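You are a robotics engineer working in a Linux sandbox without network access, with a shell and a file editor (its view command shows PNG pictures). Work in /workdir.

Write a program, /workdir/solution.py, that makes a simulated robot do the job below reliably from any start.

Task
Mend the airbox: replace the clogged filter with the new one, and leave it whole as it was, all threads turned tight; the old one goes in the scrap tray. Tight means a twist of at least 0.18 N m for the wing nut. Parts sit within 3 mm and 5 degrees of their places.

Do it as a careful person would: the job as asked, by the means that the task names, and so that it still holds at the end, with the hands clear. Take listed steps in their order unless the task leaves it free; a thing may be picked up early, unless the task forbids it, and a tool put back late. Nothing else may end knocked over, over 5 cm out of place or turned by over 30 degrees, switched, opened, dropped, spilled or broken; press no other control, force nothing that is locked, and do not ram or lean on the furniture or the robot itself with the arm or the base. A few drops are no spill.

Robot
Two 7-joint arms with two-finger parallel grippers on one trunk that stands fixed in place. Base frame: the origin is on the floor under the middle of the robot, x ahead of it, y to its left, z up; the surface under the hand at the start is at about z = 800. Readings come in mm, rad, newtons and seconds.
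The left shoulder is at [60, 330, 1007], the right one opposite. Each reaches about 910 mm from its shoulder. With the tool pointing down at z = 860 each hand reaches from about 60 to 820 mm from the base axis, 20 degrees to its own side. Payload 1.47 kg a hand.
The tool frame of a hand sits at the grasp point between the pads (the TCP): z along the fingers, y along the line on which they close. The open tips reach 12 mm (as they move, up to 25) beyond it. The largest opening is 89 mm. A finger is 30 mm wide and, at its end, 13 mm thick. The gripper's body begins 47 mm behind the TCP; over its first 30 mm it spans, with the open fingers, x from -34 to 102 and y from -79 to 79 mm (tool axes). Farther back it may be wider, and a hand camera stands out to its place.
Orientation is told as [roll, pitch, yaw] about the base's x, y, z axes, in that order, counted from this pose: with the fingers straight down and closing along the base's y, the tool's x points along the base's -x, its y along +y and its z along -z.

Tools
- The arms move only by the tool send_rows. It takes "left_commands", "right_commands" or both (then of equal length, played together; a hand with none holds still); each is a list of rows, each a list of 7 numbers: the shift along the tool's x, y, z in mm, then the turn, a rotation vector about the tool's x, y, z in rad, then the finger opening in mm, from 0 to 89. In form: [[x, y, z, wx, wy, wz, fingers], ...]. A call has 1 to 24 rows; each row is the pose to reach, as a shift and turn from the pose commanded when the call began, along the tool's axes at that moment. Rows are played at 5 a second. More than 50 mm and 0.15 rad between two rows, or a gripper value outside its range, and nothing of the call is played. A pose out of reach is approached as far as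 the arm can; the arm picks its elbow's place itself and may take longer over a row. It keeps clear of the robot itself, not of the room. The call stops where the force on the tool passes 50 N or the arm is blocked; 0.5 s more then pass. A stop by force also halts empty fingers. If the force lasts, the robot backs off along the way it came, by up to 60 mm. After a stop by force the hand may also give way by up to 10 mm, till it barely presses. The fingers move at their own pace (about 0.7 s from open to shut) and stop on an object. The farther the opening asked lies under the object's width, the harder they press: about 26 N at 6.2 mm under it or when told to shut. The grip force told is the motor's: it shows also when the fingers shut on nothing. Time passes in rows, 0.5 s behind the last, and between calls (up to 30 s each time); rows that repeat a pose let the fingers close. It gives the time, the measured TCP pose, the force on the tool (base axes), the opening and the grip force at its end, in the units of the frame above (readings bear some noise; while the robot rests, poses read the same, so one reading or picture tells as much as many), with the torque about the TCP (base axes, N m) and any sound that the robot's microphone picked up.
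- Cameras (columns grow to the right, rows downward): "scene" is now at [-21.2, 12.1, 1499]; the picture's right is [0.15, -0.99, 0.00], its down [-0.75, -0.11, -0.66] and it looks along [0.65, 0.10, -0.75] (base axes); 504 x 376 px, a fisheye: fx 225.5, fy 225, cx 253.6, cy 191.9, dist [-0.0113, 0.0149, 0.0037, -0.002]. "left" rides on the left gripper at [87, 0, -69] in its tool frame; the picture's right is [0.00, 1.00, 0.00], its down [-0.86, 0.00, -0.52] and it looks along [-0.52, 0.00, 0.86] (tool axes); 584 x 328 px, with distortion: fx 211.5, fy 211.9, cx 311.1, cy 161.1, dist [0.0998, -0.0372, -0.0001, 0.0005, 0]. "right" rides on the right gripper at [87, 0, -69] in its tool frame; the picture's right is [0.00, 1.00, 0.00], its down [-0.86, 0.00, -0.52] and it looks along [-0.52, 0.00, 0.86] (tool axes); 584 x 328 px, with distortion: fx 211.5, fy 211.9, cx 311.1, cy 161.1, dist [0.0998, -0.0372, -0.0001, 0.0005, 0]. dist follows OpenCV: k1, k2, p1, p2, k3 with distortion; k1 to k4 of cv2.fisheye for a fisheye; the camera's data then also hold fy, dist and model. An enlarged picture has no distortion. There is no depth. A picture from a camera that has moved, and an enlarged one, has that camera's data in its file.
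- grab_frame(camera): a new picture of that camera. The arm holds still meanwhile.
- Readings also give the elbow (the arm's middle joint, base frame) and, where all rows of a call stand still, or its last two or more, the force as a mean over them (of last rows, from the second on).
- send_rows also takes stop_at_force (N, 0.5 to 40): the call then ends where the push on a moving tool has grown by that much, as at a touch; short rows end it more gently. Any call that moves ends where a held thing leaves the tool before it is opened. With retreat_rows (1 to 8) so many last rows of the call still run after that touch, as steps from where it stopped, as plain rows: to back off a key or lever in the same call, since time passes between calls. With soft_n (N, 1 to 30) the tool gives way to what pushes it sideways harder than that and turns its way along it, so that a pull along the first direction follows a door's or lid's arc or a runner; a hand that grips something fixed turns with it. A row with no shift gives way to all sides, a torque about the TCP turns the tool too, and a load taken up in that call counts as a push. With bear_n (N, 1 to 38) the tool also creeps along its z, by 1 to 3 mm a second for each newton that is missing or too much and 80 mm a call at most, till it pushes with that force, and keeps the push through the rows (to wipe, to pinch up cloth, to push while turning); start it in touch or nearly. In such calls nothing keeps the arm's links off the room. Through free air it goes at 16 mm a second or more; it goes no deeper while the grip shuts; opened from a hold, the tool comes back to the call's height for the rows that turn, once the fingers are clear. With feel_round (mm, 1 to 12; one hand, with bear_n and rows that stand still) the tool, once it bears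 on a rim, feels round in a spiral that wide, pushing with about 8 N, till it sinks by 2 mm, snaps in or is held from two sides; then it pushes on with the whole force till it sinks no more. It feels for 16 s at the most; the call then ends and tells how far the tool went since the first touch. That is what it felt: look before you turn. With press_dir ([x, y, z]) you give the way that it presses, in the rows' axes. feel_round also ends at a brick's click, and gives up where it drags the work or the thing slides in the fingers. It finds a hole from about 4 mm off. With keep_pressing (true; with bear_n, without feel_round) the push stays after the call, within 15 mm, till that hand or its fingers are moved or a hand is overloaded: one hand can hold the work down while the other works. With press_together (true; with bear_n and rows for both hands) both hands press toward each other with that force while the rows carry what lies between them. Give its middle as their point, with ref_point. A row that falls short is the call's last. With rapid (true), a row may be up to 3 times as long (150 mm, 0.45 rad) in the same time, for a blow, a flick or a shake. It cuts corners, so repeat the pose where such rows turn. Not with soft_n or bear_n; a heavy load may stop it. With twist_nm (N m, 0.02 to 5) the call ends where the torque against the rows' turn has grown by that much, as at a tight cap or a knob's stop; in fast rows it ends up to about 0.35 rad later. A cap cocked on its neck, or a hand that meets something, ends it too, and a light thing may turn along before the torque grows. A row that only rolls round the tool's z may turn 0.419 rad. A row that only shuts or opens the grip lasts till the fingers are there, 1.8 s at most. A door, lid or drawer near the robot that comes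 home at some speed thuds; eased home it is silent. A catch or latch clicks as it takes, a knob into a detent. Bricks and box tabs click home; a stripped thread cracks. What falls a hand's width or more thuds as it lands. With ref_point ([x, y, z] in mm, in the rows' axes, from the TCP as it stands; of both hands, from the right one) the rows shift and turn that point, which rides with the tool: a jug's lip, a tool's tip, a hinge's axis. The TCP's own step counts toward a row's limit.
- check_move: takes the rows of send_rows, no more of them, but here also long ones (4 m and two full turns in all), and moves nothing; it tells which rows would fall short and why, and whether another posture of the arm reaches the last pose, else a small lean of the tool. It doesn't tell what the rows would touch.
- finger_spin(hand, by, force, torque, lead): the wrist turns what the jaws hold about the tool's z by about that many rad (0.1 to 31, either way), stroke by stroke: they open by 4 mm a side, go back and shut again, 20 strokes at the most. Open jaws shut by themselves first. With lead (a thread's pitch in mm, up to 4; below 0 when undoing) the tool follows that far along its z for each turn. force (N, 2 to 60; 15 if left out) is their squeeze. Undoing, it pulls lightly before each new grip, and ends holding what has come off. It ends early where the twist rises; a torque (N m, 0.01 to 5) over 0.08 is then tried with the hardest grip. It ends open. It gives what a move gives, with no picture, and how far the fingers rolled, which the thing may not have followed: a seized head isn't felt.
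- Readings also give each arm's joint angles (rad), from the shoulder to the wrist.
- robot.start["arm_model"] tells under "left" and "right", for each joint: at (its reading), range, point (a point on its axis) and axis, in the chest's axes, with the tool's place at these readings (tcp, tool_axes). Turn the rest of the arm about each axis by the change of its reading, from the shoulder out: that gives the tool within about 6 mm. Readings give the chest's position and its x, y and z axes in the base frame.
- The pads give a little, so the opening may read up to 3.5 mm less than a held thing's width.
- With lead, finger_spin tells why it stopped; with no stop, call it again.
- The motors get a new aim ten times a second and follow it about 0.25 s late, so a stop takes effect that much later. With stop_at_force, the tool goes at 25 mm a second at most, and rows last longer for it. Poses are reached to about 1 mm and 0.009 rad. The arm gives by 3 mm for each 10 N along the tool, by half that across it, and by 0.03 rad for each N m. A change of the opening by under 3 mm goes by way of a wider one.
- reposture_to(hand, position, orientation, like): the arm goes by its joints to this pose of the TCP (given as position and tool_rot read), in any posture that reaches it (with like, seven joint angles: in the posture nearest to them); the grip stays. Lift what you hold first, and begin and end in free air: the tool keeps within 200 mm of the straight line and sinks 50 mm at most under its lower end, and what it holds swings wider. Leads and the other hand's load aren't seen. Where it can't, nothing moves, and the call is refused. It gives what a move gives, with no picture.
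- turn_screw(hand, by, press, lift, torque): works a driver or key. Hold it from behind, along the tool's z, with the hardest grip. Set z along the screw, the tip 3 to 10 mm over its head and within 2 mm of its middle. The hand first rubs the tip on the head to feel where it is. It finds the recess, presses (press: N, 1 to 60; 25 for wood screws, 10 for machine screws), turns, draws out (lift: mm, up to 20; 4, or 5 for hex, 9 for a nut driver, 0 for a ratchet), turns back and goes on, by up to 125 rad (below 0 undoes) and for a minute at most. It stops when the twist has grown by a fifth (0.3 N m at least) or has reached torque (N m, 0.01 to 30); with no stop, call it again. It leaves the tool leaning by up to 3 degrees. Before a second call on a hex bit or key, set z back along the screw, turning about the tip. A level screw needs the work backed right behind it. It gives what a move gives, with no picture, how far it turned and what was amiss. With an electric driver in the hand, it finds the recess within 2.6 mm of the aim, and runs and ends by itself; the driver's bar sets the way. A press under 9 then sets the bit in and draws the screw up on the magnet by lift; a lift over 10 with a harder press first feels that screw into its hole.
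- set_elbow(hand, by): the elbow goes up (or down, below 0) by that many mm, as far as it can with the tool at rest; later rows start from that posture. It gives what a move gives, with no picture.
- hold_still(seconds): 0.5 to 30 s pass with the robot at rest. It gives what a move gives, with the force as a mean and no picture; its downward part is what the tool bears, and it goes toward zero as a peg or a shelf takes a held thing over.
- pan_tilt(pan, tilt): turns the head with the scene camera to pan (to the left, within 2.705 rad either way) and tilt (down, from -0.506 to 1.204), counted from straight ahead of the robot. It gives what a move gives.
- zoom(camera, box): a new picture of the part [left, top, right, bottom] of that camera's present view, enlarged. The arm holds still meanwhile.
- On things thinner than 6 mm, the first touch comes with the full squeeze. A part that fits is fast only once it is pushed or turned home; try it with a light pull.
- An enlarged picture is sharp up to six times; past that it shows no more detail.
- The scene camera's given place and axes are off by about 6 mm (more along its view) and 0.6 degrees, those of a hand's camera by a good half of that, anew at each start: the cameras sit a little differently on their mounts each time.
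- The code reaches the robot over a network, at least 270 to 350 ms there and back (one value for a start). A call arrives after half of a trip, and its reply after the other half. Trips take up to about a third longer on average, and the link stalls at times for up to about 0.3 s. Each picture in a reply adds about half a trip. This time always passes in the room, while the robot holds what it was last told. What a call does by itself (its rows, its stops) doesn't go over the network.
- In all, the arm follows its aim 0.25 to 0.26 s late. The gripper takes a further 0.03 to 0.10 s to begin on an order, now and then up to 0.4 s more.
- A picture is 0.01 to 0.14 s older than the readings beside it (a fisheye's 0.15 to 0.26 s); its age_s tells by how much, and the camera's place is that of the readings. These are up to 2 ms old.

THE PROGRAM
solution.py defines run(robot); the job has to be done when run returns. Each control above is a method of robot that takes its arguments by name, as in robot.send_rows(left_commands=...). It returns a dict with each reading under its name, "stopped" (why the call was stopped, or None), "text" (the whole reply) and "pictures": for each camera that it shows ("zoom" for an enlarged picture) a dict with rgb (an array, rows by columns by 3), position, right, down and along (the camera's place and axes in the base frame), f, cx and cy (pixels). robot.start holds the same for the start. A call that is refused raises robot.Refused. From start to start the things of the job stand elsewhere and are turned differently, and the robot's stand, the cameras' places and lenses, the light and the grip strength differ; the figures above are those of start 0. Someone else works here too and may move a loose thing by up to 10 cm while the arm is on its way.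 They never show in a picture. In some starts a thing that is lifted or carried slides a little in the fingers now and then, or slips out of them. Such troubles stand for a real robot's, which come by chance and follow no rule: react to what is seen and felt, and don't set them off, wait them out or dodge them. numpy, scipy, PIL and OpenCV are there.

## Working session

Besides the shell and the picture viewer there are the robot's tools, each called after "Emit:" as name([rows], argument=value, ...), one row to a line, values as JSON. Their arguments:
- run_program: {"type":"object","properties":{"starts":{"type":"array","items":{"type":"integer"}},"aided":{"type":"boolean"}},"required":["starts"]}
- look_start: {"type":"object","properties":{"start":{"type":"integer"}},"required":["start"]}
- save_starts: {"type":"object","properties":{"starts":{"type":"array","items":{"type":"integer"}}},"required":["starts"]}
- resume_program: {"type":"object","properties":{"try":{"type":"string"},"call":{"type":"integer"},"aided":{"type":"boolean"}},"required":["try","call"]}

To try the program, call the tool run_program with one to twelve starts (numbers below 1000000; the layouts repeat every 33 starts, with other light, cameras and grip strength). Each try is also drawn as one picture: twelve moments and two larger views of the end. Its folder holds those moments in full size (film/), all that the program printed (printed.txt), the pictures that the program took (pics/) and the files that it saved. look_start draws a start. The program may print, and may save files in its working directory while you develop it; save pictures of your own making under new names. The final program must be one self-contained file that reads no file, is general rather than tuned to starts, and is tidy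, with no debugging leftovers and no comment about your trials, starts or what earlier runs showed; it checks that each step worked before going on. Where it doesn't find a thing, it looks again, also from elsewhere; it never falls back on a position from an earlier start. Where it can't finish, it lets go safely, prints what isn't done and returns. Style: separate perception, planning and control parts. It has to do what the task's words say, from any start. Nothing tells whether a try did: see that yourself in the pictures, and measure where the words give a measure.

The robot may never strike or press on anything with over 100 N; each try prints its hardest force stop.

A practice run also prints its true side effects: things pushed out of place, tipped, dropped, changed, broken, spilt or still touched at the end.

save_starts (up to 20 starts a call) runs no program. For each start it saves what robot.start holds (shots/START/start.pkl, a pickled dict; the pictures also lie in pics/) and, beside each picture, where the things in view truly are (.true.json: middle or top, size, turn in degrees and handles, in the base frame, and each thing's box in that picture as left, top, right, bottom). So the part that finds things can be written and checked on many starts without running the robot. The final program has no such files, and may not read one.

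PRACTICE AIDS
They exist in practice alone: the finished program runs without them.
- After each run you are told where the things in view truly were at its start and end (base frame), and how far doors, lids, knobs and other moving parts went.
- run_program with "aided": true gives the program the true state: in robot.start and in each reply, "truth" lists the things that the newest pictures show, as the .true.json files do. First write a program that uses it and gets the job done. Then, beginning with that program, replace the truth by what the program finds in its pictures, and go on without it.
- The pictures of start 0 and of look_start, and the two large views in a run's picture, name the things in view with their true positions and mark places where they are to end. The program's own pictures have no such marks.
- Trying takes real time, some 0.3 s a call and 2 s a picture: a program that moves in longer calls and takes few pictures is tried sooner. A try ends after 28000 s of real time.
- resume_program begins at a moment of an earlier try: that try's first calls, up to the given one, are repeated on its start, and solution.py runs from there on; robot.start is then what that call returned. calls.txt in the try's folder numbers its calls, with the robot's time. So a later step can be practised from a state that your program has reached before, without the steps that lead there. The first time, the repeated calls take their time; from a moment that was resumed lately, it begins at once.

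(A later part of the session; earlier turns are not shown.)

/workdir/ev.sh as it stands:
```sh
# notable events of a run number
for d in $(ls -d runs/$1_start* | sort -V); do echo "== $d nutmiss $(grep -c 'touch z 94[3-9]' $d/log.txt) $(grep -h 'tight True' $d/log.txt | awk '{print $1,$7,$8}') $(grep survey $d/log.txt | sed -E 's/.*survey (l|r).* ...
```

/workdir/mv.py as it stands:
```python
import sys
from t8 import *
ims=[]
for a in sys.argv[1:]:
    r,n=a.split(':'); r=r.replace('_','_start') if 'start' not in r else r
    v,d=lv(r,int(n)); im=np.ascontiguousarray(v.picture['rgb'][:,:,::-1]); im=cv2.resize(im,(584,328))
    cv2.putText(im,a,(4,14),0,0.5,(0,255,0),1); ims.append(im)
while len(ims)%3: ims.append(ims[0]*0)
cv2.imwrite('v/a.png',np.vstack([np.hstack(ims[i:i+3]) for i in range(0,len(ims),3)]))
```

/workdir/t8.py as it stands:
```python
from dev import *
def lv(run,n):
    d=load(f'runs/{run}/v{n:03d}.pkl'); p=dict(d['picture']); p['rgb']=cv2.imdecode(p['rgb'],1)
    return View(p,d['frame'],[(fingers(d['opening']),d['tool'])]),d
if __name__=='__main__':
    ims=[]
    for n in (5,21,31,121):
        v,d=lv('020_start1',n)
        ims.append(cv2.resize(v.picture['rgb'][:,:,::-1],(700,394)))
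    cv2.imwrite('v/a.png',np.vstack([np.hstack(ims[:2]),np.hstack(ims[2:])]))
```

```bash
cd /workdir; for d in $(ls -d runs/025_start* | sort -V); do awk -v d=$d '/TOOK/{t=$0} /left the tool/{w=1; s=$1" "$8" "$9; next} w&&/ find /{sub(/.*TOOK/,"",t); sub(/ wind.*/,"",t); x=$0; sub(/.*TRUE/,"",x); print d,s,t,x; w=0}' $d/log.txt; done; sh() { sed -E 's/ q \[.*//; s/ +/ /g; s/; the commanded pose is now the measured one//; s/@[0-9]+//' | cut -d' ' -f1,3- | cut -c1-170; }; echo; awk '$1>=690 && $1<=860' runs/025_start0/log.txt | sh | grep -v "measure" | head -30; echo; awk '$1>=282 && $1<=470' runs/025_start4/log.txt | sh | grep -v "measure" | head -40
```

```text
runs/025_start0 238 10 (left  wing nut g0 tilt 0 [725 220 800 y-157 t0]@247
runs/025_start0 382 24 (left  new filter g0 tilt 50 [802 277 800 y-39 t180]@391
runs/025_start0 427 8 (left  cover g0 tilt 10 [695 -4 800 y-134 t0]@412
runs/025_start0 533 11 (left  cover g0 tilt 20 [657 145 826 y-127 t36]@542
runs/025_start0 652 8 (right  new filter g0 tilt 60 [720 5 800 y-169 t180]@661
runs/025_start4 576 12 (left  cover g0 tilt 0 [570 454 800 y-19 t0]@585
runs/025_start25 511 7 (left  cover g0 tilt 20 [615 21 831 y4 t0]@520
runs/025_start25 588 8 (left  cover g0 tilt 20 [747 80 800 y-10 t0]@597
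runs/025_start32 353 1 (left  wing nut g0 tilt 20 [370 350 914 y-127 t0]@362

690 INJECT new filter at r 49 z 105 -> r 116 moved 69 TRUE[673 14 797 y178 t90]
690 EXC put Astray the new filter slipped out of the fingers
699 pin new filter [674.2 42.0 826.5 y91 t90.3] 0.57 guess [674.0 43.8 830.8 y-93 t89.7] TRUE[673 14 797 y178 t90]
699 find new filter [674.2 42.0 826.5 y91 t90.3] TRUE[673 14 797 y178 t90]
703 ARM left
710 touch z 876.1 of 831.5 F [-0.1 -1.3 0.4] 
720 pin new filter [582.8 43.9 827.5 y-139 t78.2] 0.19 guess [587.8 40.4 829.7 y-139 t83.5] TRUE[673 14 797 y178 t90]
726 pin new filter [580.3 44.5 820.3 y-138 t80.7] 0.17 guess [584.6 42.7 824.5 y-138 t84.1] TRUE[673 14 797 y178 t90]
735 pin new filter [673.9 42.3 829.0 y-93 t86.4] 0.40 guess [675.5 44.5 828.5 y88 t90.2] TRUE[673 14 797 y178 t90]
735 find new filter [673.9 42.3 829.0 y-93 t86.4] TRUE[673 14 797 y178 t90]
744 pin scrap tray [527.1 -11.0 800.7 y43 t0.0] 0.59 guess [527.1 -10.6 800.7 y42 t0.0] TRUE[528 -10 800 y-137 t0]
744 find scrap tray [527.1 -11.0 800.1 y43 t0.0] TRUE[528 -10 800 y-137 t0]
753 pin cover [784.1 204.9 801.3 y0 t1.1] 0.52 guess [785.4 203.5 800.8 y-0 t0.0] TRUE[785 205 800 y-123 t0]
753 find cover [784.1 204.9 800.1 y0 t0.0] TRUE[785 205 800 y-123 t0]
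762 pin clogged filter [527.2 -13.1 804.1 y0 t0.4] 0.66 guess [528.7 -13.7 800.4 y0 t0.0] TRUE[528 -11 804 y-136 t0]
762 find clogged filter [527.2 -13.1 804.1 y0 t0.0] TRUE[528 -11 804 y-136 t0]
771 pin wing nut [691.7 282.9 813.0 y91 t119.9] 0.57 guess [691.6 281.2 811.0 y90 t122.0] TRUE[700 284 795 y-90 t122]
771 find wing nut [691.7 282.9 813.0 y91 t119.9] TRUE[700 284 795 y-90 t122]
771 EXC take Astray the fingers met something on their way to the new filter
780 pin new filter [673.2 42.0 828.2 y74 t90.2] 0.78 guess [673.0 41.0 830.4 y-55 t89.9] TRUE[673 14 797 y178 t90]
780 find new filter [673.2 42.0 828.2 y74 t90.2] TRUE[673 14 797 y178 t90]
786 touch z 875.9 of 833.3 F [-0.5 0.2 0.6] 
796 pin new filter [579.6 48.4 829.5 y-139 t80.5] 0.18 guess [580.1 46.9 831.0 y-139 t81.9] TRUE[673 14 797 y178 t90]
802 pin new filter [558.8 47.4 828.0 y-102 t62.6] 0.12 guess [559.4 47.6 830.5 y-102 t66.7] TRUE[673 14 797 y178 t90]
811 pin new filter [672.5 -15.6 827.1 y91 t89.6] 0.63 guess [670.3 -15.2 827.0 y-93 t90.2] TRUE[673 14 797 y178 t90]
811 find new filter [672.5 -15.6 827.1 y91 t89.6] TRUE[673 14 797 y178 t90]
820 pin scrap tray [528.9 -12.3 801.1 y43 t0.0] 0.58 guess [528.0 -11.9 800.7 y42 t0.0] TRUE[528 -10 800 y-137 t0]
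820 find scrap tray [528.9 -12.3 800.1 y43 t0.0] TRUE[528 -10 800 y-137 t0]
829 pin cover [784.7 203.4 798.5 y-0 t0.4] 0.69 guess [786.0 206.8 800.0 y0 t0.0] TRUE[785 205 800 y-123 t0]
829 find cover [784.7 203.4 800.1 y-0 t0.0] TRUE[785 205 800 y-123 t0]

282 JUMP grey airbox cover [657.0, 582.0, 845.0] -> [658.0, 596.0, 842.0] tilt 90
282 INJECT cover at r 70 z 105 -> r 282 moved 213 TRUE[658 596 786 y169 t90]
282 EXC put Astray the cover slipped out of the fingers
291 pin cover [554.1 555.8 867.5 y-164 t135.8] 0.03 guess [553.5 553.2 866.3 y-164 t135.7] TRUE[658 596 786 y169 t90]
297 pin cover [494.4 534.9 800.8 y0 t0.7] 0.02 guess [546.4 549.0 842.7 y176 t89.5] TRUE[658 596 786 y169 t90]
306 pin cover [733.9 548.0 802.9 y0 t5.6] 0.12 guess [669.8 538.1 840.7 y18 t85.6] TRUE[658 596 786 y169 t90]
312 pin cover [667.2 498.2 870.8 y63 t142.4] 0.02 guess [665.8 497.5 870.9 y63 t143.8] TRUE[658 596 786 y169 t90]
322 pin cover [615.9 322.1 845.7 y7 t69.0] 0.10 guess [614.8 325.6 844.7 y7 t67.3] TRUE[658 596 786 y169 t90]
328 pin cover [467.9 459.7 869.8 y-168 t136.8] 0.16 guess [467.6 456.4 870.4 y-168 t138.1] TRUE[658 596 786 y169 t90]
337 pin cover [759.5 537.4 870.2 y180 t144.0] 0.28 guess [756.6 532.5 872.3 y180 t142.5] TRUE[658 596 786 y169 t90]
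346 pin cover [665.8 633.7 841.7 y72 t90.6] 0.62 guess [667.8 634.5 845.3 y78 t90.6] TRUE[658 596 786 y169 t90]
346 find cover [665.8 633.7 841.7 y72 t90.6] TRUE[658 596 786 y169 t90]
354 EXC take Astray the cover isn't where it was
363 pin cover [666.4 633.6 842.4 y63 t90.1] 0.70 guess [667.6 634.8 845.4 y78 t90.5] TRUE[658 596 786 y169 t90]
363 find cover [666.4 633.6 842.4 y63 t90.1] TRUE[658 596 786 y169 t90]
371 EXC take Astray the cover isn't where it was
380 pin cover [666.4 634.1 842.4 y71 t90.4] 0.67 guess [667.4 634.8 845.1 y78 t90.4] TRUE[658 596 786 y169 t90]
380 find cover [666.4 634.1 842.4 y71 t90.4] TRUE[658 596 786 y169 t90]
388 EXC take Astray the cover isn't where it was
397 pin cover [665.8 634.2 842.4 y73 t90.6] 0.66 guess [668.0 634.1 845.3 y77 t90.2] TRUE[658 596 786 y169 t90]
397 find cover [665.8 634.2 842.4 y73 t90.6] TRUE[658 596 786 y169 t90]
405 EXC take Astray the cover isn't where it was
414 pin cover [666.1 633.0 841.8 y44 t90.1] 0.70 guess [667.4 635.7 845.4 y78 t90.5] TRUE[658 596 786 y169 t90]
414 find cover [666.1 633.0 841.8 y44 t90.1] TRUE[658 596 786 y169 t90]
422 EXC take Astray the cover isn't where it was
431 pin cover [666.0 633.7 842.2 y67 t90.2] 0.70 guess [667.3 635.4 845.1 y78 t90.4] TRUE[658 596 786 y169 t90]
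431 find cover [666.0 633.7 842.2 y67 t90.2] TRUE[658 596 786 y169 t90]
439 EXC take Astray the cover isn't where it was
448 pin cover [666.1 633.7 842.0 y73 t90.6] 0.65 guess [667.3 635.5 845.2 y78 t90.3] TRUE[658 596 786 y169 t90]
448 find cover [666.1 633.7 842.0 y73 t90.6] TRUE[658 596 786 y169 t90]
456 EXC take Astray the cover isn't where it was
465 pin cover [666.6 633.4 842.3 y70 t90.3] 0.66 guess [667.3 634.9 844.9 y77 t90.3] TRUE[658 596 786 y169 t90]
465 find cover [666.6 633.4 842.3 y70 t90.3] TRUE[658 596 786 y169 t90]
```

```bash
cd /workdir; export OMP_NUM_THREADS=1 OPENBLAS_NUM_THREADS=1; sh() { sed -E 's/ q \[.*//; s/ +/ /g; s/; the commanded pose is now the measured one//; s/@[0-9]+//' | cut -d' ' -f1,3- | cut -c1-170; };  awk '$1>=347 && $1<=354' runs/025_start4/log.txt | sh; awk '$1>=218 && $1<=330' runs/025_start23/log.txt | sh | grep -v "pin\|find" | head -8;  awk '$1>=293' runs/025_start16/log.txt | sh | grep -v "measure" | head -14; ls runs/025_start16/v29* runs/025_start16/v30*| tr '\n' ' '; python3 mv.py 025_4:354 025_4:346 025_0:771 025_28:169 025_9:248 025_16:302
```

```text
350 measure cover [665.9 633.5 841.7 y73 t90.6] 0.46 guess [665.8 633.7 841.7 y72 t90.6] TRUE[658 596 786 y169 t90]
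354 measure cover None 0.07 guess [665.9 633.5 841.7 y73 t90.6] TRUE[658 596 786 y169 t90]
354 EXC take Astray the cover isn't where it was
281 survey left [580.6 -13.8 800.1 y45 t0.0] TRUE[652 -140 800 y-142 t0] mount [ 1.74 -0.28 -1.21] n 9 res 0.9 edges [(135, 133)]
281 ARM left
286 measure clogged filter [463.1 -90.8 827.9 y10 t90.5] 0.76 guess [463.0 -91.6 827.9 y10 t90.5] TRUE[490 -80 800 y-67 t90]
288 touch z 882.3 of 832.5 F [-2.7 0.9 1.3] 
293 INJECT wing nut at r 44 z 125 -> r 36 moved 16 TRUE[572 -73 888 y-149 t90]
293 EXC put Astray the wing nut slipped out of the fingers
302 pin wing nut [532.3 -39.1 901.1 y50 t86.6] 0.30 guess [542.7 -31.3 899.9 y12 t89.6] TRUE[572 -73 888 y-149 t90]
308 pin wing nut [534.1 -65.1 903.5 y143 t111.9] 0.34 guess [519.2 -64.7 906.1 y124 t126.5] TRUE[572 -73 888 y-149 t90]
317 pin wing nut [526.2 -49.8 895.7 y90 t89.6] 0.28 guess [524.1 -54.5 898.4 y108 t87.0] TRUE[572 -73 888 y-149 t90]
323 pin wing nut [526.3 -49.6 897.2 y92 t93.5] 0.32 guess [523.8 -53.3 898.7 y107 t86.0] TRUE[572 -73 888 y-149 t90]
333 pin wing nut [589.3 -75.1 816.1 y-42 t116.6] 0.21 guess [587.3 -91.7 815.9 y132 t89.1] TRUE[572 -73 888 y-149 t90]
339 pin wing nut [580.0 -81.9 815.3 y134 t88.6] 0.22 guess [587.6 -91.9 815.6 y130 t89.4] TRUE[572 -73 888 y-149 t90]
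348 pin wing nut [563.6 -53.3 896.8 y-104 t90.6] 0.34 guess [553.9 -64.4 899.6 y-160 t89.9] TRUE[572 -73 888 y-149 t90]
354 pin wing nut [550.3 -31.9 898.2 y-15 t88.9] 0.28 guess [533.9 -24.1 900.1 y21 t91.1] TRUE[572 -73 888 y-149 t90]
363 pin wing nut [568.7 -57.4 916.7 y32 t95.2] 0.23 guess [562.1 -59.9 916.6 y-116 t92.1] TRUE[572 -73 888 y-149 t90]
369 pin wing nut [528.5 -39.3 900.6 y60 t118.8] 0.20 guess [516.6 -24.6 891.9 y48 t0.2] TRUE[572 -73 888 y-149 t90]
378 pin wing nut [567.8 -65.3 897.6 y30 t90.3] 0.56 guess [569.2 -66.0 900.1 y32 t86.5] TRUE[572 -73 888 y-149 t90]
378 find wing nut [567.8 -65.3 897.6 y30 t90.3] TRUE[572 -73 888 y-149 t90]
runs/025_start16/v290.pkl runs/025_start16/v296.pkl runs/025_start16/v299.pkl runs/025_start16/v302.pkl runs/025_start16/v305.pkl runs/025_start16/v308.pkl 
```

View /workdir/v/a.png

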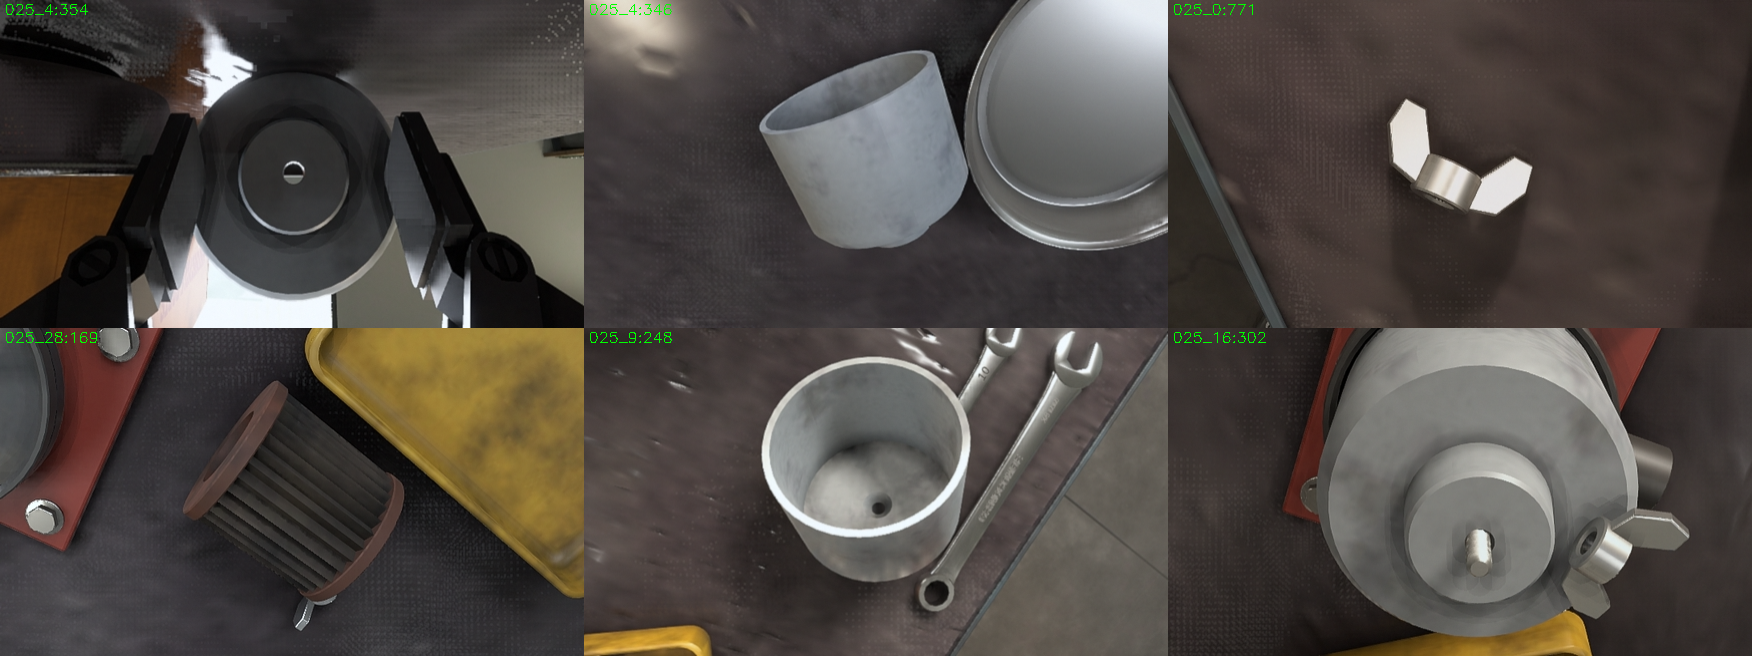

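```bash
cd /workdir && ls && wc -l src/*.py && cat src/a_geom.py src/b_shapes.py
```

```text
an1.py
an2.py
arm_model.pkl
dev.py
ed.py
ev.sh
exp.py
hook.py
inject.py
kin.py
lib0.py
lint.py
mk.sh
mont.py
mv.py
pics
pr.sh
runs
shots
solution.py
src
src_v1
src_v2a
start0
t1.py
t10.py
t11.py
t12.py
t13.py
t14.py
t15.py
t16.py
t17.py
t2.py
t3.py
t4.py
t5.py
t6.py
t7.py
t8.py
t9.py
tab.py
tab2.py
v
   91 src/a_geom.py
  171 src/b_shapes.py
  350 src/c_percept.py
  316 src/d_plan.py
  745 src/e_control.py
 1673 total
"""Mend the airbox: nut off, cover off, change the filter, cover on, nut tight.

The parts of this file, in order: geometry, shapes, perception, planning, control.
Lengths are in mm, angles in rad. A pose is a 4 x 4 matrix in the robot's base frame.
"""
import itertools
from contextlib import suppress
from dataclasses import dataclass
from functools import cached_property

import cv2
import numpy as np
from scipy.ndimage import map_coordinates, maximum_filter
from scipy.optimize import least_squares
from scipy.spatial.transform import Rotation

# ================================================================ geometry

UP = np.array([0.0, 0.0, 1.0])
FINGERS_DOWN = np.diag([-1.0, 1.0, -1.0])


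def pose(position=(0, 0, 0), rotation=np.eye(3)):
    matrix = np.eye(4)
    matrix[:3, :3], matrix[:3, 3] = rotation, position
    return matrix


def turn(vector):
    return Rotation.from_rotvec(np.asarray(vector, float)).as_matrix()


def upright(position, yaw=0.0):
    return pose(position, turn(yaw * UP))


def shifted(frame, shift):
    return pose(shift) @ frame


def raised(frame, height):
    return shifted(frame, height * UP)


def at_height(frame, z):
    return raised(frame, z - frame[2, 3])


def inverse(frame):
    return pose(-frame[:3, :3].T @ frame[:3, 3], frame[:3, :3].T)


def carry(frame, points):
    return np.asarray(points, float) @ frame[:3, :3].T + frame[:3, 3]


def turn_between(start, end):
    """The rotation vector from one pose to another, in the first one's axes."""
    return Rotation.from_matrix(start[:3, :3].T @ end[:3, :3]).as_rotvec()


def yaw_of(frame):
    return np.arctan2(frame[1, 0], frame[0, 0])


def tilt_of(frame):
    return np.arccos(np.clip(frame[2, 2], -1, 1))


def apart(first, second):
    """The level distance between two poses."""
    return np.linalg.norm(first[:2, 3] - second[:2, 3])


def wrap(angle, period=2 * np.pi):
    return (angle + period / 2) % period - period / 2


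def nearest_turn(frame, like):
    """Of a pose and the same one turned by half a turn about its z, the one nearer to another pose."""
    return frame if frame[:3, 0] @ like[:3, 0] >= 0 else frame @ upright((0, 0, 0), np.pi)


def heading(angle):
    return np.stack([np.cos(angle), np.sin(angle), np.zeros_like(angle)], -1)


def unit(vectors):
    return vectors / (np.linalg.norm(vectors, axis=-1, keepdims=True) + 1e-9)


# ================================================================ shapes

class Solid:
    """An outline in the x-z plane, turned about z or, with a half width, drawn out along y."""

    CELL = 0.25

    def __init__(self, outline, half_width=None, colour=None, frame=np.eye(4), step=3.0):
        self.outline = np.array(outline, float)
        self.half_width, self.colour, self.frame, self.step = half_width, colour, frame, step
        self.corner = self.outline.min(0) - 1
        cells = np.round((self.outline - self.corner) / self.CELL).astype(np.int32)
        self.section = cv2.fillPoly(np.zeros(cells.max(0)[::-1] + 5, np.uint8), [cells], 1)
        self.sides = list(zip(self.outline, np.roll(self.outline, -1, 0)))

    def moved(self, frame):
        return Solid(self.outline, self.half_width, self.colour, frame @ self.frame, self.step)

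    def holds(self, points):
        x, y, z = np.moveaxis(carry(inverse(self.frame), points), -1, 0)
        across = np.hypot(x, y) if self.half_width is None else x
        column = np.clip((across - self.corner[0]) / self.CELL + 0.5, 0, self.section.shape[1] - 1)
        row = np.clip((z - self.corner[1]) / self.CELL + 0.5, 0, self.section.shape[0] - 1)
        inside = self.section[row.astype(int), column.astype(int)] > 0
        return inside if self.half_width is None else inside & (abs(y) < self.half_width)

    def _line(self, start, end):
        start, end = np.array(start), np.array(end)
        count = int(np.linalg.norm(end - start) / self.step)
        share = (np.arange(count)[:, None] + 0.5) / max(count, 1)
        return start + share * (end - start), np.tile(unit(end - start), (count, 1))

    def _ring(self, radius, z):
        angles = np.linspace(0, 2 * np.pi, max(12, int(2 * np.pi * radius / self.step)), endpoint=False)
        return radius * heading(angles) + z * UP, heading(angles + np.pi / 2)

    @cached_property
    def _creases(self):
        lines, w = [], self.half_width
        for (x0, z0), (x1, z1) in self.sides:
            if w is not None:
                lines += [self._line((x0, y, z0), (x1, y, z1)) for y in (-w, w)]
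                lines.append(self._line((x0, -w, z0), (x0, w, z0)))
            elif x0 > 0:
                lines.append(self._ring(x0, z0))
        return lines

    def edges(self, eye):
        """Points and directions of the creases, and of the contour as seen from the eye."""
        eye = carry(inverse(self.frame), eye)
        lines, distance = list(self._creases), np.hypot(*eye[:2])
        for (x0, z0), (x1, z1) in self.sides:
            if self.half_width is None and x0 == x1 and z1 > z0 and distance > x0:
                angles = np.arctan2(eye[1], eye[0]) + np.arccos(x0 / distance) * np.array([-1, 1])
                lines += [self._line(side + z0 * UP, side + z1 * UP) for side in x0 * heading(angles)]
        points, directions = map(np.concatenate, zip(*lines))
        return carry(self.frame, points), directions @ self.frame[:3, :3].T

    @cached_property
    def skin(self):
        """Points spread evenly over the faces."""
        points = []
        for (x0, z0), (x1, z1) in self.sides:
            for x, _, z in self._line((x0, 0, z0), (x1, 0, z1))[0][1::2]:
                if self.half_width is not None:
                    points.append(self._line((x, -self.half_width, z), (x, self.half_width, z))[0][1::2])
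                elif x > 0:
                    points.append(self._ring(x, z)[0][::2])
        return carry(self.frame, np.concatenate(points + [np.zeros((0, 3))]))


def block(x, y, z, frame=np.eye(4), **options):
    """A box between two bounds along each axis."""
    outline = [(x[0], z[0]), (x[1], z[0]), (x[1], z[1]), (x[0], z[1])]
    return Solid(outline, (y[1] - y[0]) / 2, frame=frame @ pose((0, np.mean(y), 0)), **options)


def tube(radius, bore, low, high, **options):
    return Solid([(bore, low), (radius, low), (radius, high), (bore, high)], **options)


@dataclass(eq=False)
class Part:
    """A thing of the job. Its frame lies in the middle of its foot, with z up."""
    name: str
    solids: list
    radius: float
    height: float
    period: float = 0.0         # the turn about z after which it looks the same; 0 when round

    def holds(self, points):
        inside = np.zeros(points.shape[:-1], bool)
        near = (np.hypot(points[..., 0], points[..., 1]) < self.radius + 2) & (points[..., 2] < self.height + 1)
        inside[near] = np.any([solid.holds(points[near]) for solid in self.solids], 0)
        return inside

    def edges(self, eye):
        return map(np.concatenate, zip(*[solid.edges(eye) for solid in self.solids]))

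    @cached_property
    def cloud(self):
        return np.concatenate([next(self.edges(UP))] + [solid.skin for solid in self.solids])

    def skins(self):
        """(colour's name, points of that colour)"""
        return [(name, np.concatenate([solid.skin for solid in self.solids if solid.colour == name]))
                for name in sorted({solid.colour for solid in self.solids} - {None})]


def filter_solids(ends, pleats):
    return [tube(28, 15, 0, 4.2, colour=ends), tube(28, 15, 53.8, 58, colour=ends),
            tube(27.5, 16, 4.2, 53.8, colour=pleats)]


def assembly(name, *pieces):
    """One part made of (part, height of its foot) on a common axis; the first one gives its width."""
    solids = [solid.moved(pose(z * UP)) for part, z in pieces for solid in part.solids]
    return Part(name, solids, pieces[0][0].radius, max(part.height + z for part, z in pieces),
                max(part.period for part, _ in pieces))


HALF_TURN = upright((0, 0, 0), np.pi)
WING = Solid([(7, 1.6), (13.9, 2.9), (18.3, 10.7), (18.3, 18), (12.2, 18), (7, 9.3)], 1.5, step=1.2)
HUB = Solid([(3.9, 0), (7.5, 0), (7.5, 8.5), (7.1, 9), (3.9, 9)], colour="grey", step=1.2)
NUT = Part("wing nut", [HUB, WING, WING.moved(HALF_TURN)], 19, 18, np.pi)
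COVER = Part("cover", [Solid([(38.8, 0), (41.8, 0), (41.8, 56.4), (38.4, 60.9), (18.3, 60.9), (18.3, 75.8), (17.1, 77),
                              (3.9, 77), (3.9, 57.2), (38.8, 57.2)], colour="pale")], 42, 77)
NEW_FILTER = Part("new filter", filter_solids("red", "yellow"), 28, 58)
OLD_FILTER = Part("clogged filter", filter_solids("brown", None), 28, 58)
STUD = Part("stud", [Solid([(0, 40), (2.9, 40), (2.9, 120.3), (1.9, 121.6), (0, 121.6)], step=1.2)], 3, 122)
BASE = Part("airbox", [block((-62, 62), (-50, 50), (0, 8), colour="red", step=4),
                       Solid([(0, 18), (46.2, 18), (46.2, 36.5), (43.5, 36.5), (43.5, 30), (0, 30)], step=4)],
            80, 37, np.pi)
TRAY = Part("scrap tray", [block((-68.5, 68.5), (-59, 59), (0, 4), colour="yellow", step=8)]
            + [block(x, y, (0, 29.5), frame, colour="yellow", step=8) for frame in (np.eye(4), HALF_TURN)
               for x, y in (((69, 75), (-60, 60)), ((-70, 70), (59.5, 65.5)))], 99, 30, np.pi)

FILTER_SEAT, COVER_SEAT, NUT_SEAT = 30.0, 31.0, 108.0       # heights of their feet above the bench
NUT_LOOSE = 114.0                                           # where the nut rests on the thread's start
SEATS = {OLD_FILTER: FILTER_SEAT, NEW_FILTER: FILTER_SEAT, COVER: COVER_SEAT, NUT: NUT_LOOSE}
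TRAY_FLOOR = 4.0
OPEN_BOX = assembly("airbox", (BASE, 0), (STUD, 0))
CLOSED_BOX = assembly("airbox", (BASE, 0), (STUD, 0), (COVER, COVER_SEAT))
BOX_FITTINGS = Part("inlet and bolts", [block((-10, 10), (-72, 72), (0, 32))]
                    + [tube(8, 0, 8, 15, frame=pose((x, y, 0))) for x in (-50, 50) for y in (-38, 38)], 80, 32)


# The ways in which a fallen part may lie on a level face: (tilt, turn about its own axis).
TUMBLES = {NUT: [(np.pi / 2, np.pi / 2 + roll) for roll in (-0.3, 0, 0.3)] + [(2.16, np.pi / 2), (np.pi, 0)],
           COVER: [(np.pi / 2, 0), (2.48, 0), (np.pi, 0)], NEW_FILTER: [(np.pi / 2, 0)], OLD_FILTER: [(np.pi / 2, 0)],
           TRAY: []}


def resting(part, point, tilt=0.0, roll=0.0):
    """The pose of a tilted part with its foot over a point and its lowest point at that height."""
    rotation = turn((0, tilt, 0)) @ turn(roll * UP)
    return pose(point - (part.cloud @ rotation[2]).min() * UP, rotation)


def finger_tip(opening):
    """How far the finger tips reach beyond the TCP: they swing on links."""
    return np.sqrt(55 ** 2 - (opening / 2 - 9) ** 2) - 30


def fingers(opening):
    """What of the gripper hides things from its camera, in the tool's frame."""
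    tip, side = finger_tip(opening), opening / 2
    pieces = (((-16, 16), (side, side + 9), (tip - 45, tip + 1)), ((-17, 17), (side + 3, side + 24), (-60, tip - 14)))
    return Part("fingers", [block(*piece, frame) for piece in pieces for frame in (np.eye(4), HALF_TURN)], 75, 26)
```

```bash
cd /workdir && cat src/c_percept.py
```

```text
# ================================================================ perception

def ramp(value, zero, one):
    return np.clip((value - zero) / (one - zero), 0, 1)


def sample(image, pixels):
    """The nearest pixel's value; the image's border stands for all that lies outside it."""
    columns = np.clip(pixels[..., 0] + 0.5, 0, image.shape[1] - 1).astype(np.int32)
    rows = np.clip(pixels[..., 1] + 0.5, 0, image.shape[0] - 1).astype(np.int32)
    return image.take(rows * image.shape[1] + columns)


def framed(image):
    image[[0, -1]] = image[:, [0, -1]] = 0
    return image


class View:
    """A picture with its camera. `hiding` lists (part, pose) of what stands in the way."""

    def __init__(self, picture, frame=None, hiding=()):
        self.picture, self.hiding = picture, list(hiding)
        self.frame = self.given_frame(picture) if frame is None else frame
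        self.size = np.array(picture["rgb"].shape[1::-1])
        self.focal = np.array([picture["f"], picture.get("fy", picture["f"])])
        self.centre = np.array([picture["cx"], picture["cy"]])
        self._edges, self._colours = {}, {}

    @staticmethod
    def given_frame(picture):
        axes = np.column_stack([picture[name] for name in ("right", "down", "along")])
        return pose(picture["position"], Rotation.from_matrix(axes).as_matrix())

    @property
    def eye(self):
        return self.frame[:3, 3]

    def project(self, points, shifts=None):
        """The pixels of points; with shifts, a row of them for each shift."""
        local = np.moveaxis(carry(inverse(self.frame), points), -1, 0)
        if shifts is not None:
            steps = (shifts @ self.frame[:3, :3]).T
            local = np.add(local[:, None], steps[..., None], dtype=np.float32, order="C")
        x, y, z = local
        model, k = self.picture.get("model"), self.picture.get("dist")
        if model is None:
            scale = 1 / np.maximum(z, 1.0)
        else:
            off_axis = np.hypot(x, y) + 1e-9
            angle = np.minimum(np.arctan2(off_axis, z), 1.55)
            if model == "fisheye":
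                scale = angle * np.polyval([*k[::-1], 1], angle ** 2) / off_axis
            else:
                scale = np.tan(angle) * np.polyval([k[4], k[1], k[0], 1], np.minimum(np.tan(angle), 1.6) ** 2) / off_axis
        columns, rows = (scale * part * float(f) + float(c) for part, f, c in zip((x, y), self.focal, self.centre))
        return np.moveaxis(np.stack([columns, rows]), 0, -1)

    def contains(self, pixels, margin=2):
        width, height = map(float, self.size - 1 - margin)
        return (pixels.min(-1) >= margin) & (pixels[..., 0] <= width) & (pixels[..., 1] <= height)

    def pixels_per_mm(self, point):
        steps = self.project(point + np.eye(3)) - self.project(point)
        return np.sqrt(np.prod(np.linalg.svd(steps, compute_uv=False)))

    def edge_field(self, blur=0.0):
        """Edges as complex numbers: the angle is twice that of the gradient, the size is 0 to 1."""
        blur = round(blur * 2) / 2
        if blur not in self._edges:
            if blur:
                sharp = self.edge_field()
                parts = cv2.GaussianBlur(np.dstack([sharp.real, sharp.imag]), (0, 0), blur)
                field = (parts[..., 0] + 1j * parts[..., 1]) * np.hypot(1, blur / 1.5)
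                field /= np.maximum(abs(field), 1)
            else:
                image = cv2.GaussianBlur(np.sqrt(self.picture["rgb"].astype(np.float32) + 8), (0, 0), 0.8)
                gradient = cv2.Scharr(image, -1, 1, 0) / 32 + 1j * cv2.Scharr(image, -1, 0, 1) / 32
                energy = np.mean(abs(gradient) ** 2, -1)
                field = np.mean(gradient ** 2, -1) / (energy + 4 * np.median(energy) + 0.01)
            self._edges[blur] = framed(field.astype(np.complex64))
        return self._edges[blur]

    def colour(self, name):
        """How well each pixel fits a colour's name, from -1 to 1."""
        if not self._colours:
            image = cv2.GaussianBlur(self.picture["rgb"].astype(np.float32) / 255, (0, 0), 0.7)
            hue, strength, value = np.moveaxis(cv2.cvtColor(image, cv2.COLOR_RGB2HSV), -1, 0)
            hue = wrap(hue, 360)
            fits = {"red": ramp(hue, -20, -8) * ramp(hue, 32, 24) * ramp(strength, 0.2, 0.36),
                    "brown": ramp(hue, -20, -8) * ramp(hue, 34, 26) * ramp(strength, 0.12, 0.25) * ramp(value, 0.8, 0.6),
                    "yellow": ramp(hue, 26, 34) * ramp(hue, 70, 55) * ramp(strength, 0.22, 0.4),
                    "grey": ramp(strength, 0.35, 0.18), "pale": ramp(strength, 0.35, 0.18) * ramp(value, 0.15, 0.3)}
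            self._colours = {key: framed(2 * fit - 1) for key, fit in fits.items()}
        return self._colours[name]


SIGHT_STEPS = np.concatenate([np.arange(1.5, 20, 1.2), np.arange(20, 50, 2.5), np.arange(50, 150, 5.0)])


def in_sight(view, points, things):
    """Which points no thing, given as (part, pose), hides from the camera."""
    rays = points[:, None] + unit(view.eye - points)[:, None] * SIGHT_STEPS[:, None]
    hidden = np.zeros(len(points), bool)
    for part, frame in things:
        hidden[~hidden] = part.holds(carry(inverse(frame), rays[~hidden])).any(1)
    return ~hidden


def visible_edges(view, part, frame, others=(), most=None):
    """Points and directions of the part's edges that face the camera, and which of them nothing hides."""
    points, directions = part.edges(carry(inverse(frame), view.eye))
    every = 1 + len(points) // (2 * most) if most else 1
    points, directions = carry(frame, points[::every]), directions[::every] @ frame[:3, :3].T
    facing = in_sight(view, points, [(part, frame)])
    points, directions = points[facing], directions[facing]
    return points, directions, in_sight(view, points, [*others, *view.hiding])


def edge_normals(view, points, directions):
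    along = view.project(points + directions) - view.project(points)
    return unit(along[:, ::-1] * [1, -1])


def doubled(normals):
    """Times an edge field's value, this gives how well that edge lies across the normal."""
    return ((normals[..., 0] - 1j * normals[..., 1]) ** 2).astype(np.complex64)


def match(view, part, frame, others=(), shifts=np.zeros((1, 3)), blur=0.0, most=None):
    """How well edges and colours fit the part at a pose, and at shifts from it; each up to 1.

    What is hidden doesn't count, as long as a third of the part shows.
    """
    def mean(image, points, seen, factor=1.0):
        pixels = view.project(points[seen], shifts)
        shown = np.maximum(view.contains(pixels).sum(1), len(points) / 3 + 1)
        return (sample(image, pixels) * factor).real.sum(1) / shown

    points, directions, seen = visible_edges(view, part, frame, others, most)
    edges = mean(view.edge_field(blur), points, seen, doubled(edge_normals(view, points[seen], directions[seen])))
    colours = []
    for name, skin in part.skins():
        skin = carry(frame, skin[::1 + len(skin) // (most or 400)])
        skin = skin[in_sight(view, skin, [(part, frame)])]
        colours.append(mean(view.colour(name), skin, in_sight(view, skin, [*others, *view.hiding])))
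    return edges, np.mean(colours, 0) if colours else np.ones(len(shifts))


def likeness(view, part, frame, others=(), **options):
    edges, colours = match(view, part, frame, others, **options)
    return np.maximum(edges, 0) * ramp(colours, -0.6, 0.6)


def refine(views, part, frame, slack, others=(), reach=3.0):
    """Moves a pose till the part's edges lie on those of the pictures.

    slack tells how far the pose may be off: along x, y, z (mm) and about them (rad).
    reach (mm) is how far from an expected edge a real one is sought at first.
    """
    slack = np.maximum(np.asarray(slack, float), 1e-6)
    pivot = carry(frame, part.height / 2 * UP)
    change = np.zeros(6)

    def moved():
        return pose(pivot + change[:3], turn(change[3:])) @ shifted(frame, -pivot)

    for width in np.geomspace(reach, 0.25, 6):
        before = moved()
        outlines = [visible_edges(view, part, before, others) for view in views]
        for _ in range(5):
            since = moved() @ inverse(before)
            normal_matrix, right_side = np.diag(slack ** -2.0), -change / slack ** 2
            for view, (points, directions, seen) in zip(views, outlines):
                points, directions = carry(since, points[seen]), directions[seen] @ since[:3, :3].T
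                pixels, normals = view.project(points), edge_normals(view, points, directions)
                miss, weight = nearest_edges(view, pixels, normals, max(width * view.pixels_per_mm(pivot), 1.0))
                slope = np.stack([np.sum((view.project(points + axis) - pixels) * normals, 1) for axis in np.eye(3)], 1)
                slope = np.hstack([slope, np.cross(points - pivot - change[:3], slope)])
                normal_matrix += slope.T @ (slope * weight[:, None])
                right_side += slope.T @ (weight * miss)
            change += np.linalg.solve(normal_matrix, right_side)
    return moved()


def nearest_edges(view, pixels, normals, spread):
    """How far along each normal the picture has an edge, in pixels, and the weight that this deserves."""
    offsets = np.linspace(-2.5, 2.5, 2 * int(2.5 * spread) + 5) * spread
    probes = pixels[:, None] + normals[:, None] * offsets[:, None]
    field = map_coordinates(view.edge_field(), [probes[..., 1], probes[..., 0]], order=1)
    support = np.maximum((field * doubled(normals)[:, None]).real, 0) ** 2 * np.exp(-0.5 * (offsets / spread) ** 2)
    weight = support.max(1, initial=0) * view.contains(pixels, spread) / (5 * spread) ** 2
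    return support @ offsets / (support.sum(1) + 1e-6), weight


@dataclass
class Sighting:
    frame: np.ndarray
    score: float


def has_colour(view, part, centre, reach):
    """Whether the part's colours show near a place, as much as a part there would give."""
    steps = np.arange(-reach, reach + 1, 4.0)
    pixels = view.project(centre + np.stack(np.meshgrid(steps, steps, [0, part.height]), -1))
    return all(np.sum(sample(view.colour(name), pixels) > 0) * 16 > 0.15 * part.radius ** 2 for name, _ in part.skins())


def search(view, part, rest, reach, others=(), count=3):
    """The likeliest places of a part that rests as in the pose `rest`, within `reach` of that pose."""
    scale = view.pixels_per_mm(rest[:3, 3])
    step = max(part.radius / 9, min(1.2 / scale, 6.0))
    period = 2 * np.pi if np.sin(tilt_of(rest)) > 0.1 else part.period
    swing = part.radius if part.period else part.height * np.sin(tilt_of(rest)) * 0.6
    yaws = np.linspace(0, period, 1 + int(period * swing / (1.6 * step)), endpoint=False)
    tiles = int(np.ceil(7 * reach / np.linalg.norm(view.eye - rest[:3, 3])))
    half = reach / tiles
    steps = np.linspace(-half, half, 2 * int(half / step) + 3)
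    shifts = np.stack(np.meshgrid(steps, steps, [0]), -1).reshape(-1, 3)
    found = []
    for x, y in itertools.product(np.linspace(half - reach, reach - half, tiles), repeat=2):
        centre = rest[:3, 3] + (x, y, 0)
        if not has_colour(view, part, centre, half + part.radius):
            continue
        for yaw in yaws:
            frame = pose(centre, turn(yaw * UP) @ rest[:3, :3])
            scores = likeness(view, part, frame, shifts=shifts, blur=0.5 * step * view.pixels_per_mm(centre), most=150)
            found.append(Sighting(shifted(frame, shifts[scores.argmax()]), scores.max()))
    best = []
    for sighting in sorted(found, key=lambda sighting: -sighting.score):
        if len(best) < count and all(apart(sighting.frame, other.frame) > part.radius / 2 for other in best):
            best.append(sighting)
    for sighting in best:
        sighting.frame = refine([view], part, sighting.frame, (9, 9, 3, 0, 0, 0.2 * bool(period)), others, step)
        sighting.score = likeness(view, part, sighting.frame, others)[0]
    return sorted(best, key=lambda sighting: -sighting.score)


def search_fallen(view, part, near, reach, box, others):
    """The likeliest poses of a part that may lie in any way, on the bench or caught on the airbox."""
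    rests = [(resting(part, near, *way), reach) for way in TUMBLES[part]]
    if part is NUT:
        ways = itertools.product([(0, 0), *TUMBLES[NUT]], [(8, 70), (COVER_SEAT + 61, 36), (NUT_SEAT, 16)])
    else:
        ways = itertools.product([(tilt, 0) for tilt in (0, 0.25, 0.55, 0.85, 1.15, 1.5)], [(4, 90), (30, 60), (58, 40)])
    if part is not TRAY and np.linalg.norm(near - box[:3, 3]) < reach + 60:
        rests += [(resting(part, carry(box, height * UP), *way), width) for way, (height, width) in ways]
    found = [sighting for rest, width in rests for sighting in search(view, part, rest, width, others, count=1)]
    best = sorted(found, key=lambda sighting: -sighting.score)[:8]
    for sighting in best:
        for _ in range(2):
            sighting.frame = refine([view], part, sighting.frame, free_slack(part), others, reach=part.radius / 8)
        sighting.score = likeness(view, part, sighting.frame, others)[0]
    return sorted(best, key=lambda sighting: -sighting.score)


def pin_down(views, part, guess, others):
    """The pose that suits close views best: the guess, or the part lying at that spot in another way."""
    middle = carry(guess, part.height / 2 * UP)
    floor = np.array([*middle[:2], carry(guess, part.cloud)[:, 2].min()])
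    ways = [(0, 0)] + TUMBLES[part] * (part is NUT)
    starts = [guess] + [sighting.frame for way, view in itertools.product(ways, views)
                        for sighting in search(view, part, resting(part, floor, *way), 14, others, count=1)]
    frames = [refine(views, part, start, free_slack(part), others) for start in starts]
    return max((Sighting(frame, np.mean([likeness(view, part, frame, others) for view in views]))
                for frame in frames), key=lambda sighting: sighting.score)


def free_slack(part):
    """How far a roughly known pose may be off. The tray can only stand flat on the bench."""
    return (9, 9, 0.5, 0, 0, 0.2) if part is TRAY else (9, 9, 9, 0.2, 0.2, 0.2)


def agreed(sightings, tolerance=45.0):
    """Of sightings from several cameras, the one that the others back best; its score is their sum."""
    backed = [Sighting(one.frame, one.score + sum(other.score for other in sightings
                                                  if apart(one.frame, other.frame) < tolerance))
              for one in sightings]
    return max(backed, key=lambda sighting: sighting.score, default=None)


def search_in_hand(view, part, held):
    """The pose of a held part in the tool's frame. It may have slid along the pads, or swung between them."""
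    pad = np.array([0, 0, 18.0])
    shifts = np.stack(np.meshgrid(np.arange(-12, 12.1), [0], np.arange(-6, 24.1)), -1).reshape(-1, 3)
    blur = 0.5 * view.pixels_per_mm(pad)
    spins = np.arange(-0.3, 0.31, 0.15) if part.period else [0]
    starts = []
    for swing, spin in itertools.product(np.arange(-0.5, 0.51, 0.1), spins):
        frame = pose(pad, turn((0, swing, 0))) @ shifted(held, -pad) @ upright((0, 0, 0), spin)
        scores = likeness(view, part, frame, shifts=shifts, blur=blur, most=150)
        starts.append(Sighting(shifted(frame, shifts[scores.argmax()]), scores.max()))
    slack = np.array([0.8, 0.5, 0.8, 0.01, 0.1, 0.2 * bool(part.period)])
    frames = [(held, 0.0), (refine([view], part, held, slack, reach=1.5), 0.05)]
    frames += [(refine([view], part, start.frame, slack * (2, 1, 4, 1, 1.5, 1), reach=1.5), 0.13)
               for start in sorted(starts, key=lambda start: -start.score)[:3]]
    return max((Sighting(frame, likeness(view, part, frame)[0] - doubt) for frame, doubt in frames),
               key=lambda one: one.score)


def bench_edges(views, centre):
    """Long straight edges in the bench's plane, as (outward direction, distance from the centre).

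    The bench ends somewhere, so the clearest line always counts.
    """
    angles, distances = np.radians(np.arange(0, 360, 1.5)), np.arange(85, 400, 3.0)
    outward, along = heading(angles), heading(angles + np.pi / 2)[:, None, None]
    points = centre + outward[:, None, None] * distances[:, None, None] + along * np.arange(-195, 200, 10.0)[:, None]
    support = shown = 0
    for view in views:
        pixels = view.project(points)
        normals = unit((view.project(points + along) - pixels)[..., ::-1] * [1, -1])
        response = (sample(view.edge_field(1.0), pixels) * doubled(normals)).real.sum(-1)
        support = support + maximum_filter(response, (1, 3))
        shown = shown + view.contains(pixels).sum(-1)
    strength = support / (shown + points.shape[2])
    peaks = (strength > 0.7 * strength.max()) & (strength == maximum_filter(strength, (13, 7), mode=("wrap", "nearest")))
    return [(outward[row], distances[column]) for row, column in zip(*np.nonzero(peaks))]


def clutter(views, point, radius):
    """How busy the bench looks round a point, from 0 to 1, in the view that shows it calmest."""
    disc = point + (np.linspace(0.2, 1, 5)[:, None, None] * radius * heading(np.arange(0, 6.2, 0.3))).reshape(-1, 3)
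    levels = [abs(sample(view.edge_field(1.0), view.project(disc))).mean()
              for view in views if view.contains(view.project(disc)).all()]
    return min(levels, default=1.0)


def calibrate(mount, tools, seen, box, bench):
    """The camera's true mount and the airbox's true pose.

    tools are the tool's poses from which the airbox was seen, and seen its poses in the camera's frame.
    """
    def unpack(values):
        return mount @ pose(values[:3], turn(values[3:6])), upright(box[:3, 3] + values[6:9], yaw_of(box) + values[9])

    def misses(values):
        camera, airbox = unpack(values)
        terms = [values[:3] / 4, values[3:6] / 0.007, [(airbox[2, 3] - bench) / 0.4]]
        for tool, relative in zip(tools, seen):
            estimate = tool @ camera @ relative
            terms.append((carry(estimate, 95 * UP) - carry(airbox, 95 * UP)) / 0.7)
            terms.append(turn_between(airbox, estimate) / 0.007)
        return np.concatenate(terms)

    rough = least_squares(misses, np.zeros(10), x_scale="jac", loss="soft_l1")
    fit = least_squares(misses, rough.x, x_scale="jac", loss="cauchy", f_scale=2.5)
    return unpack(fit.x)
```

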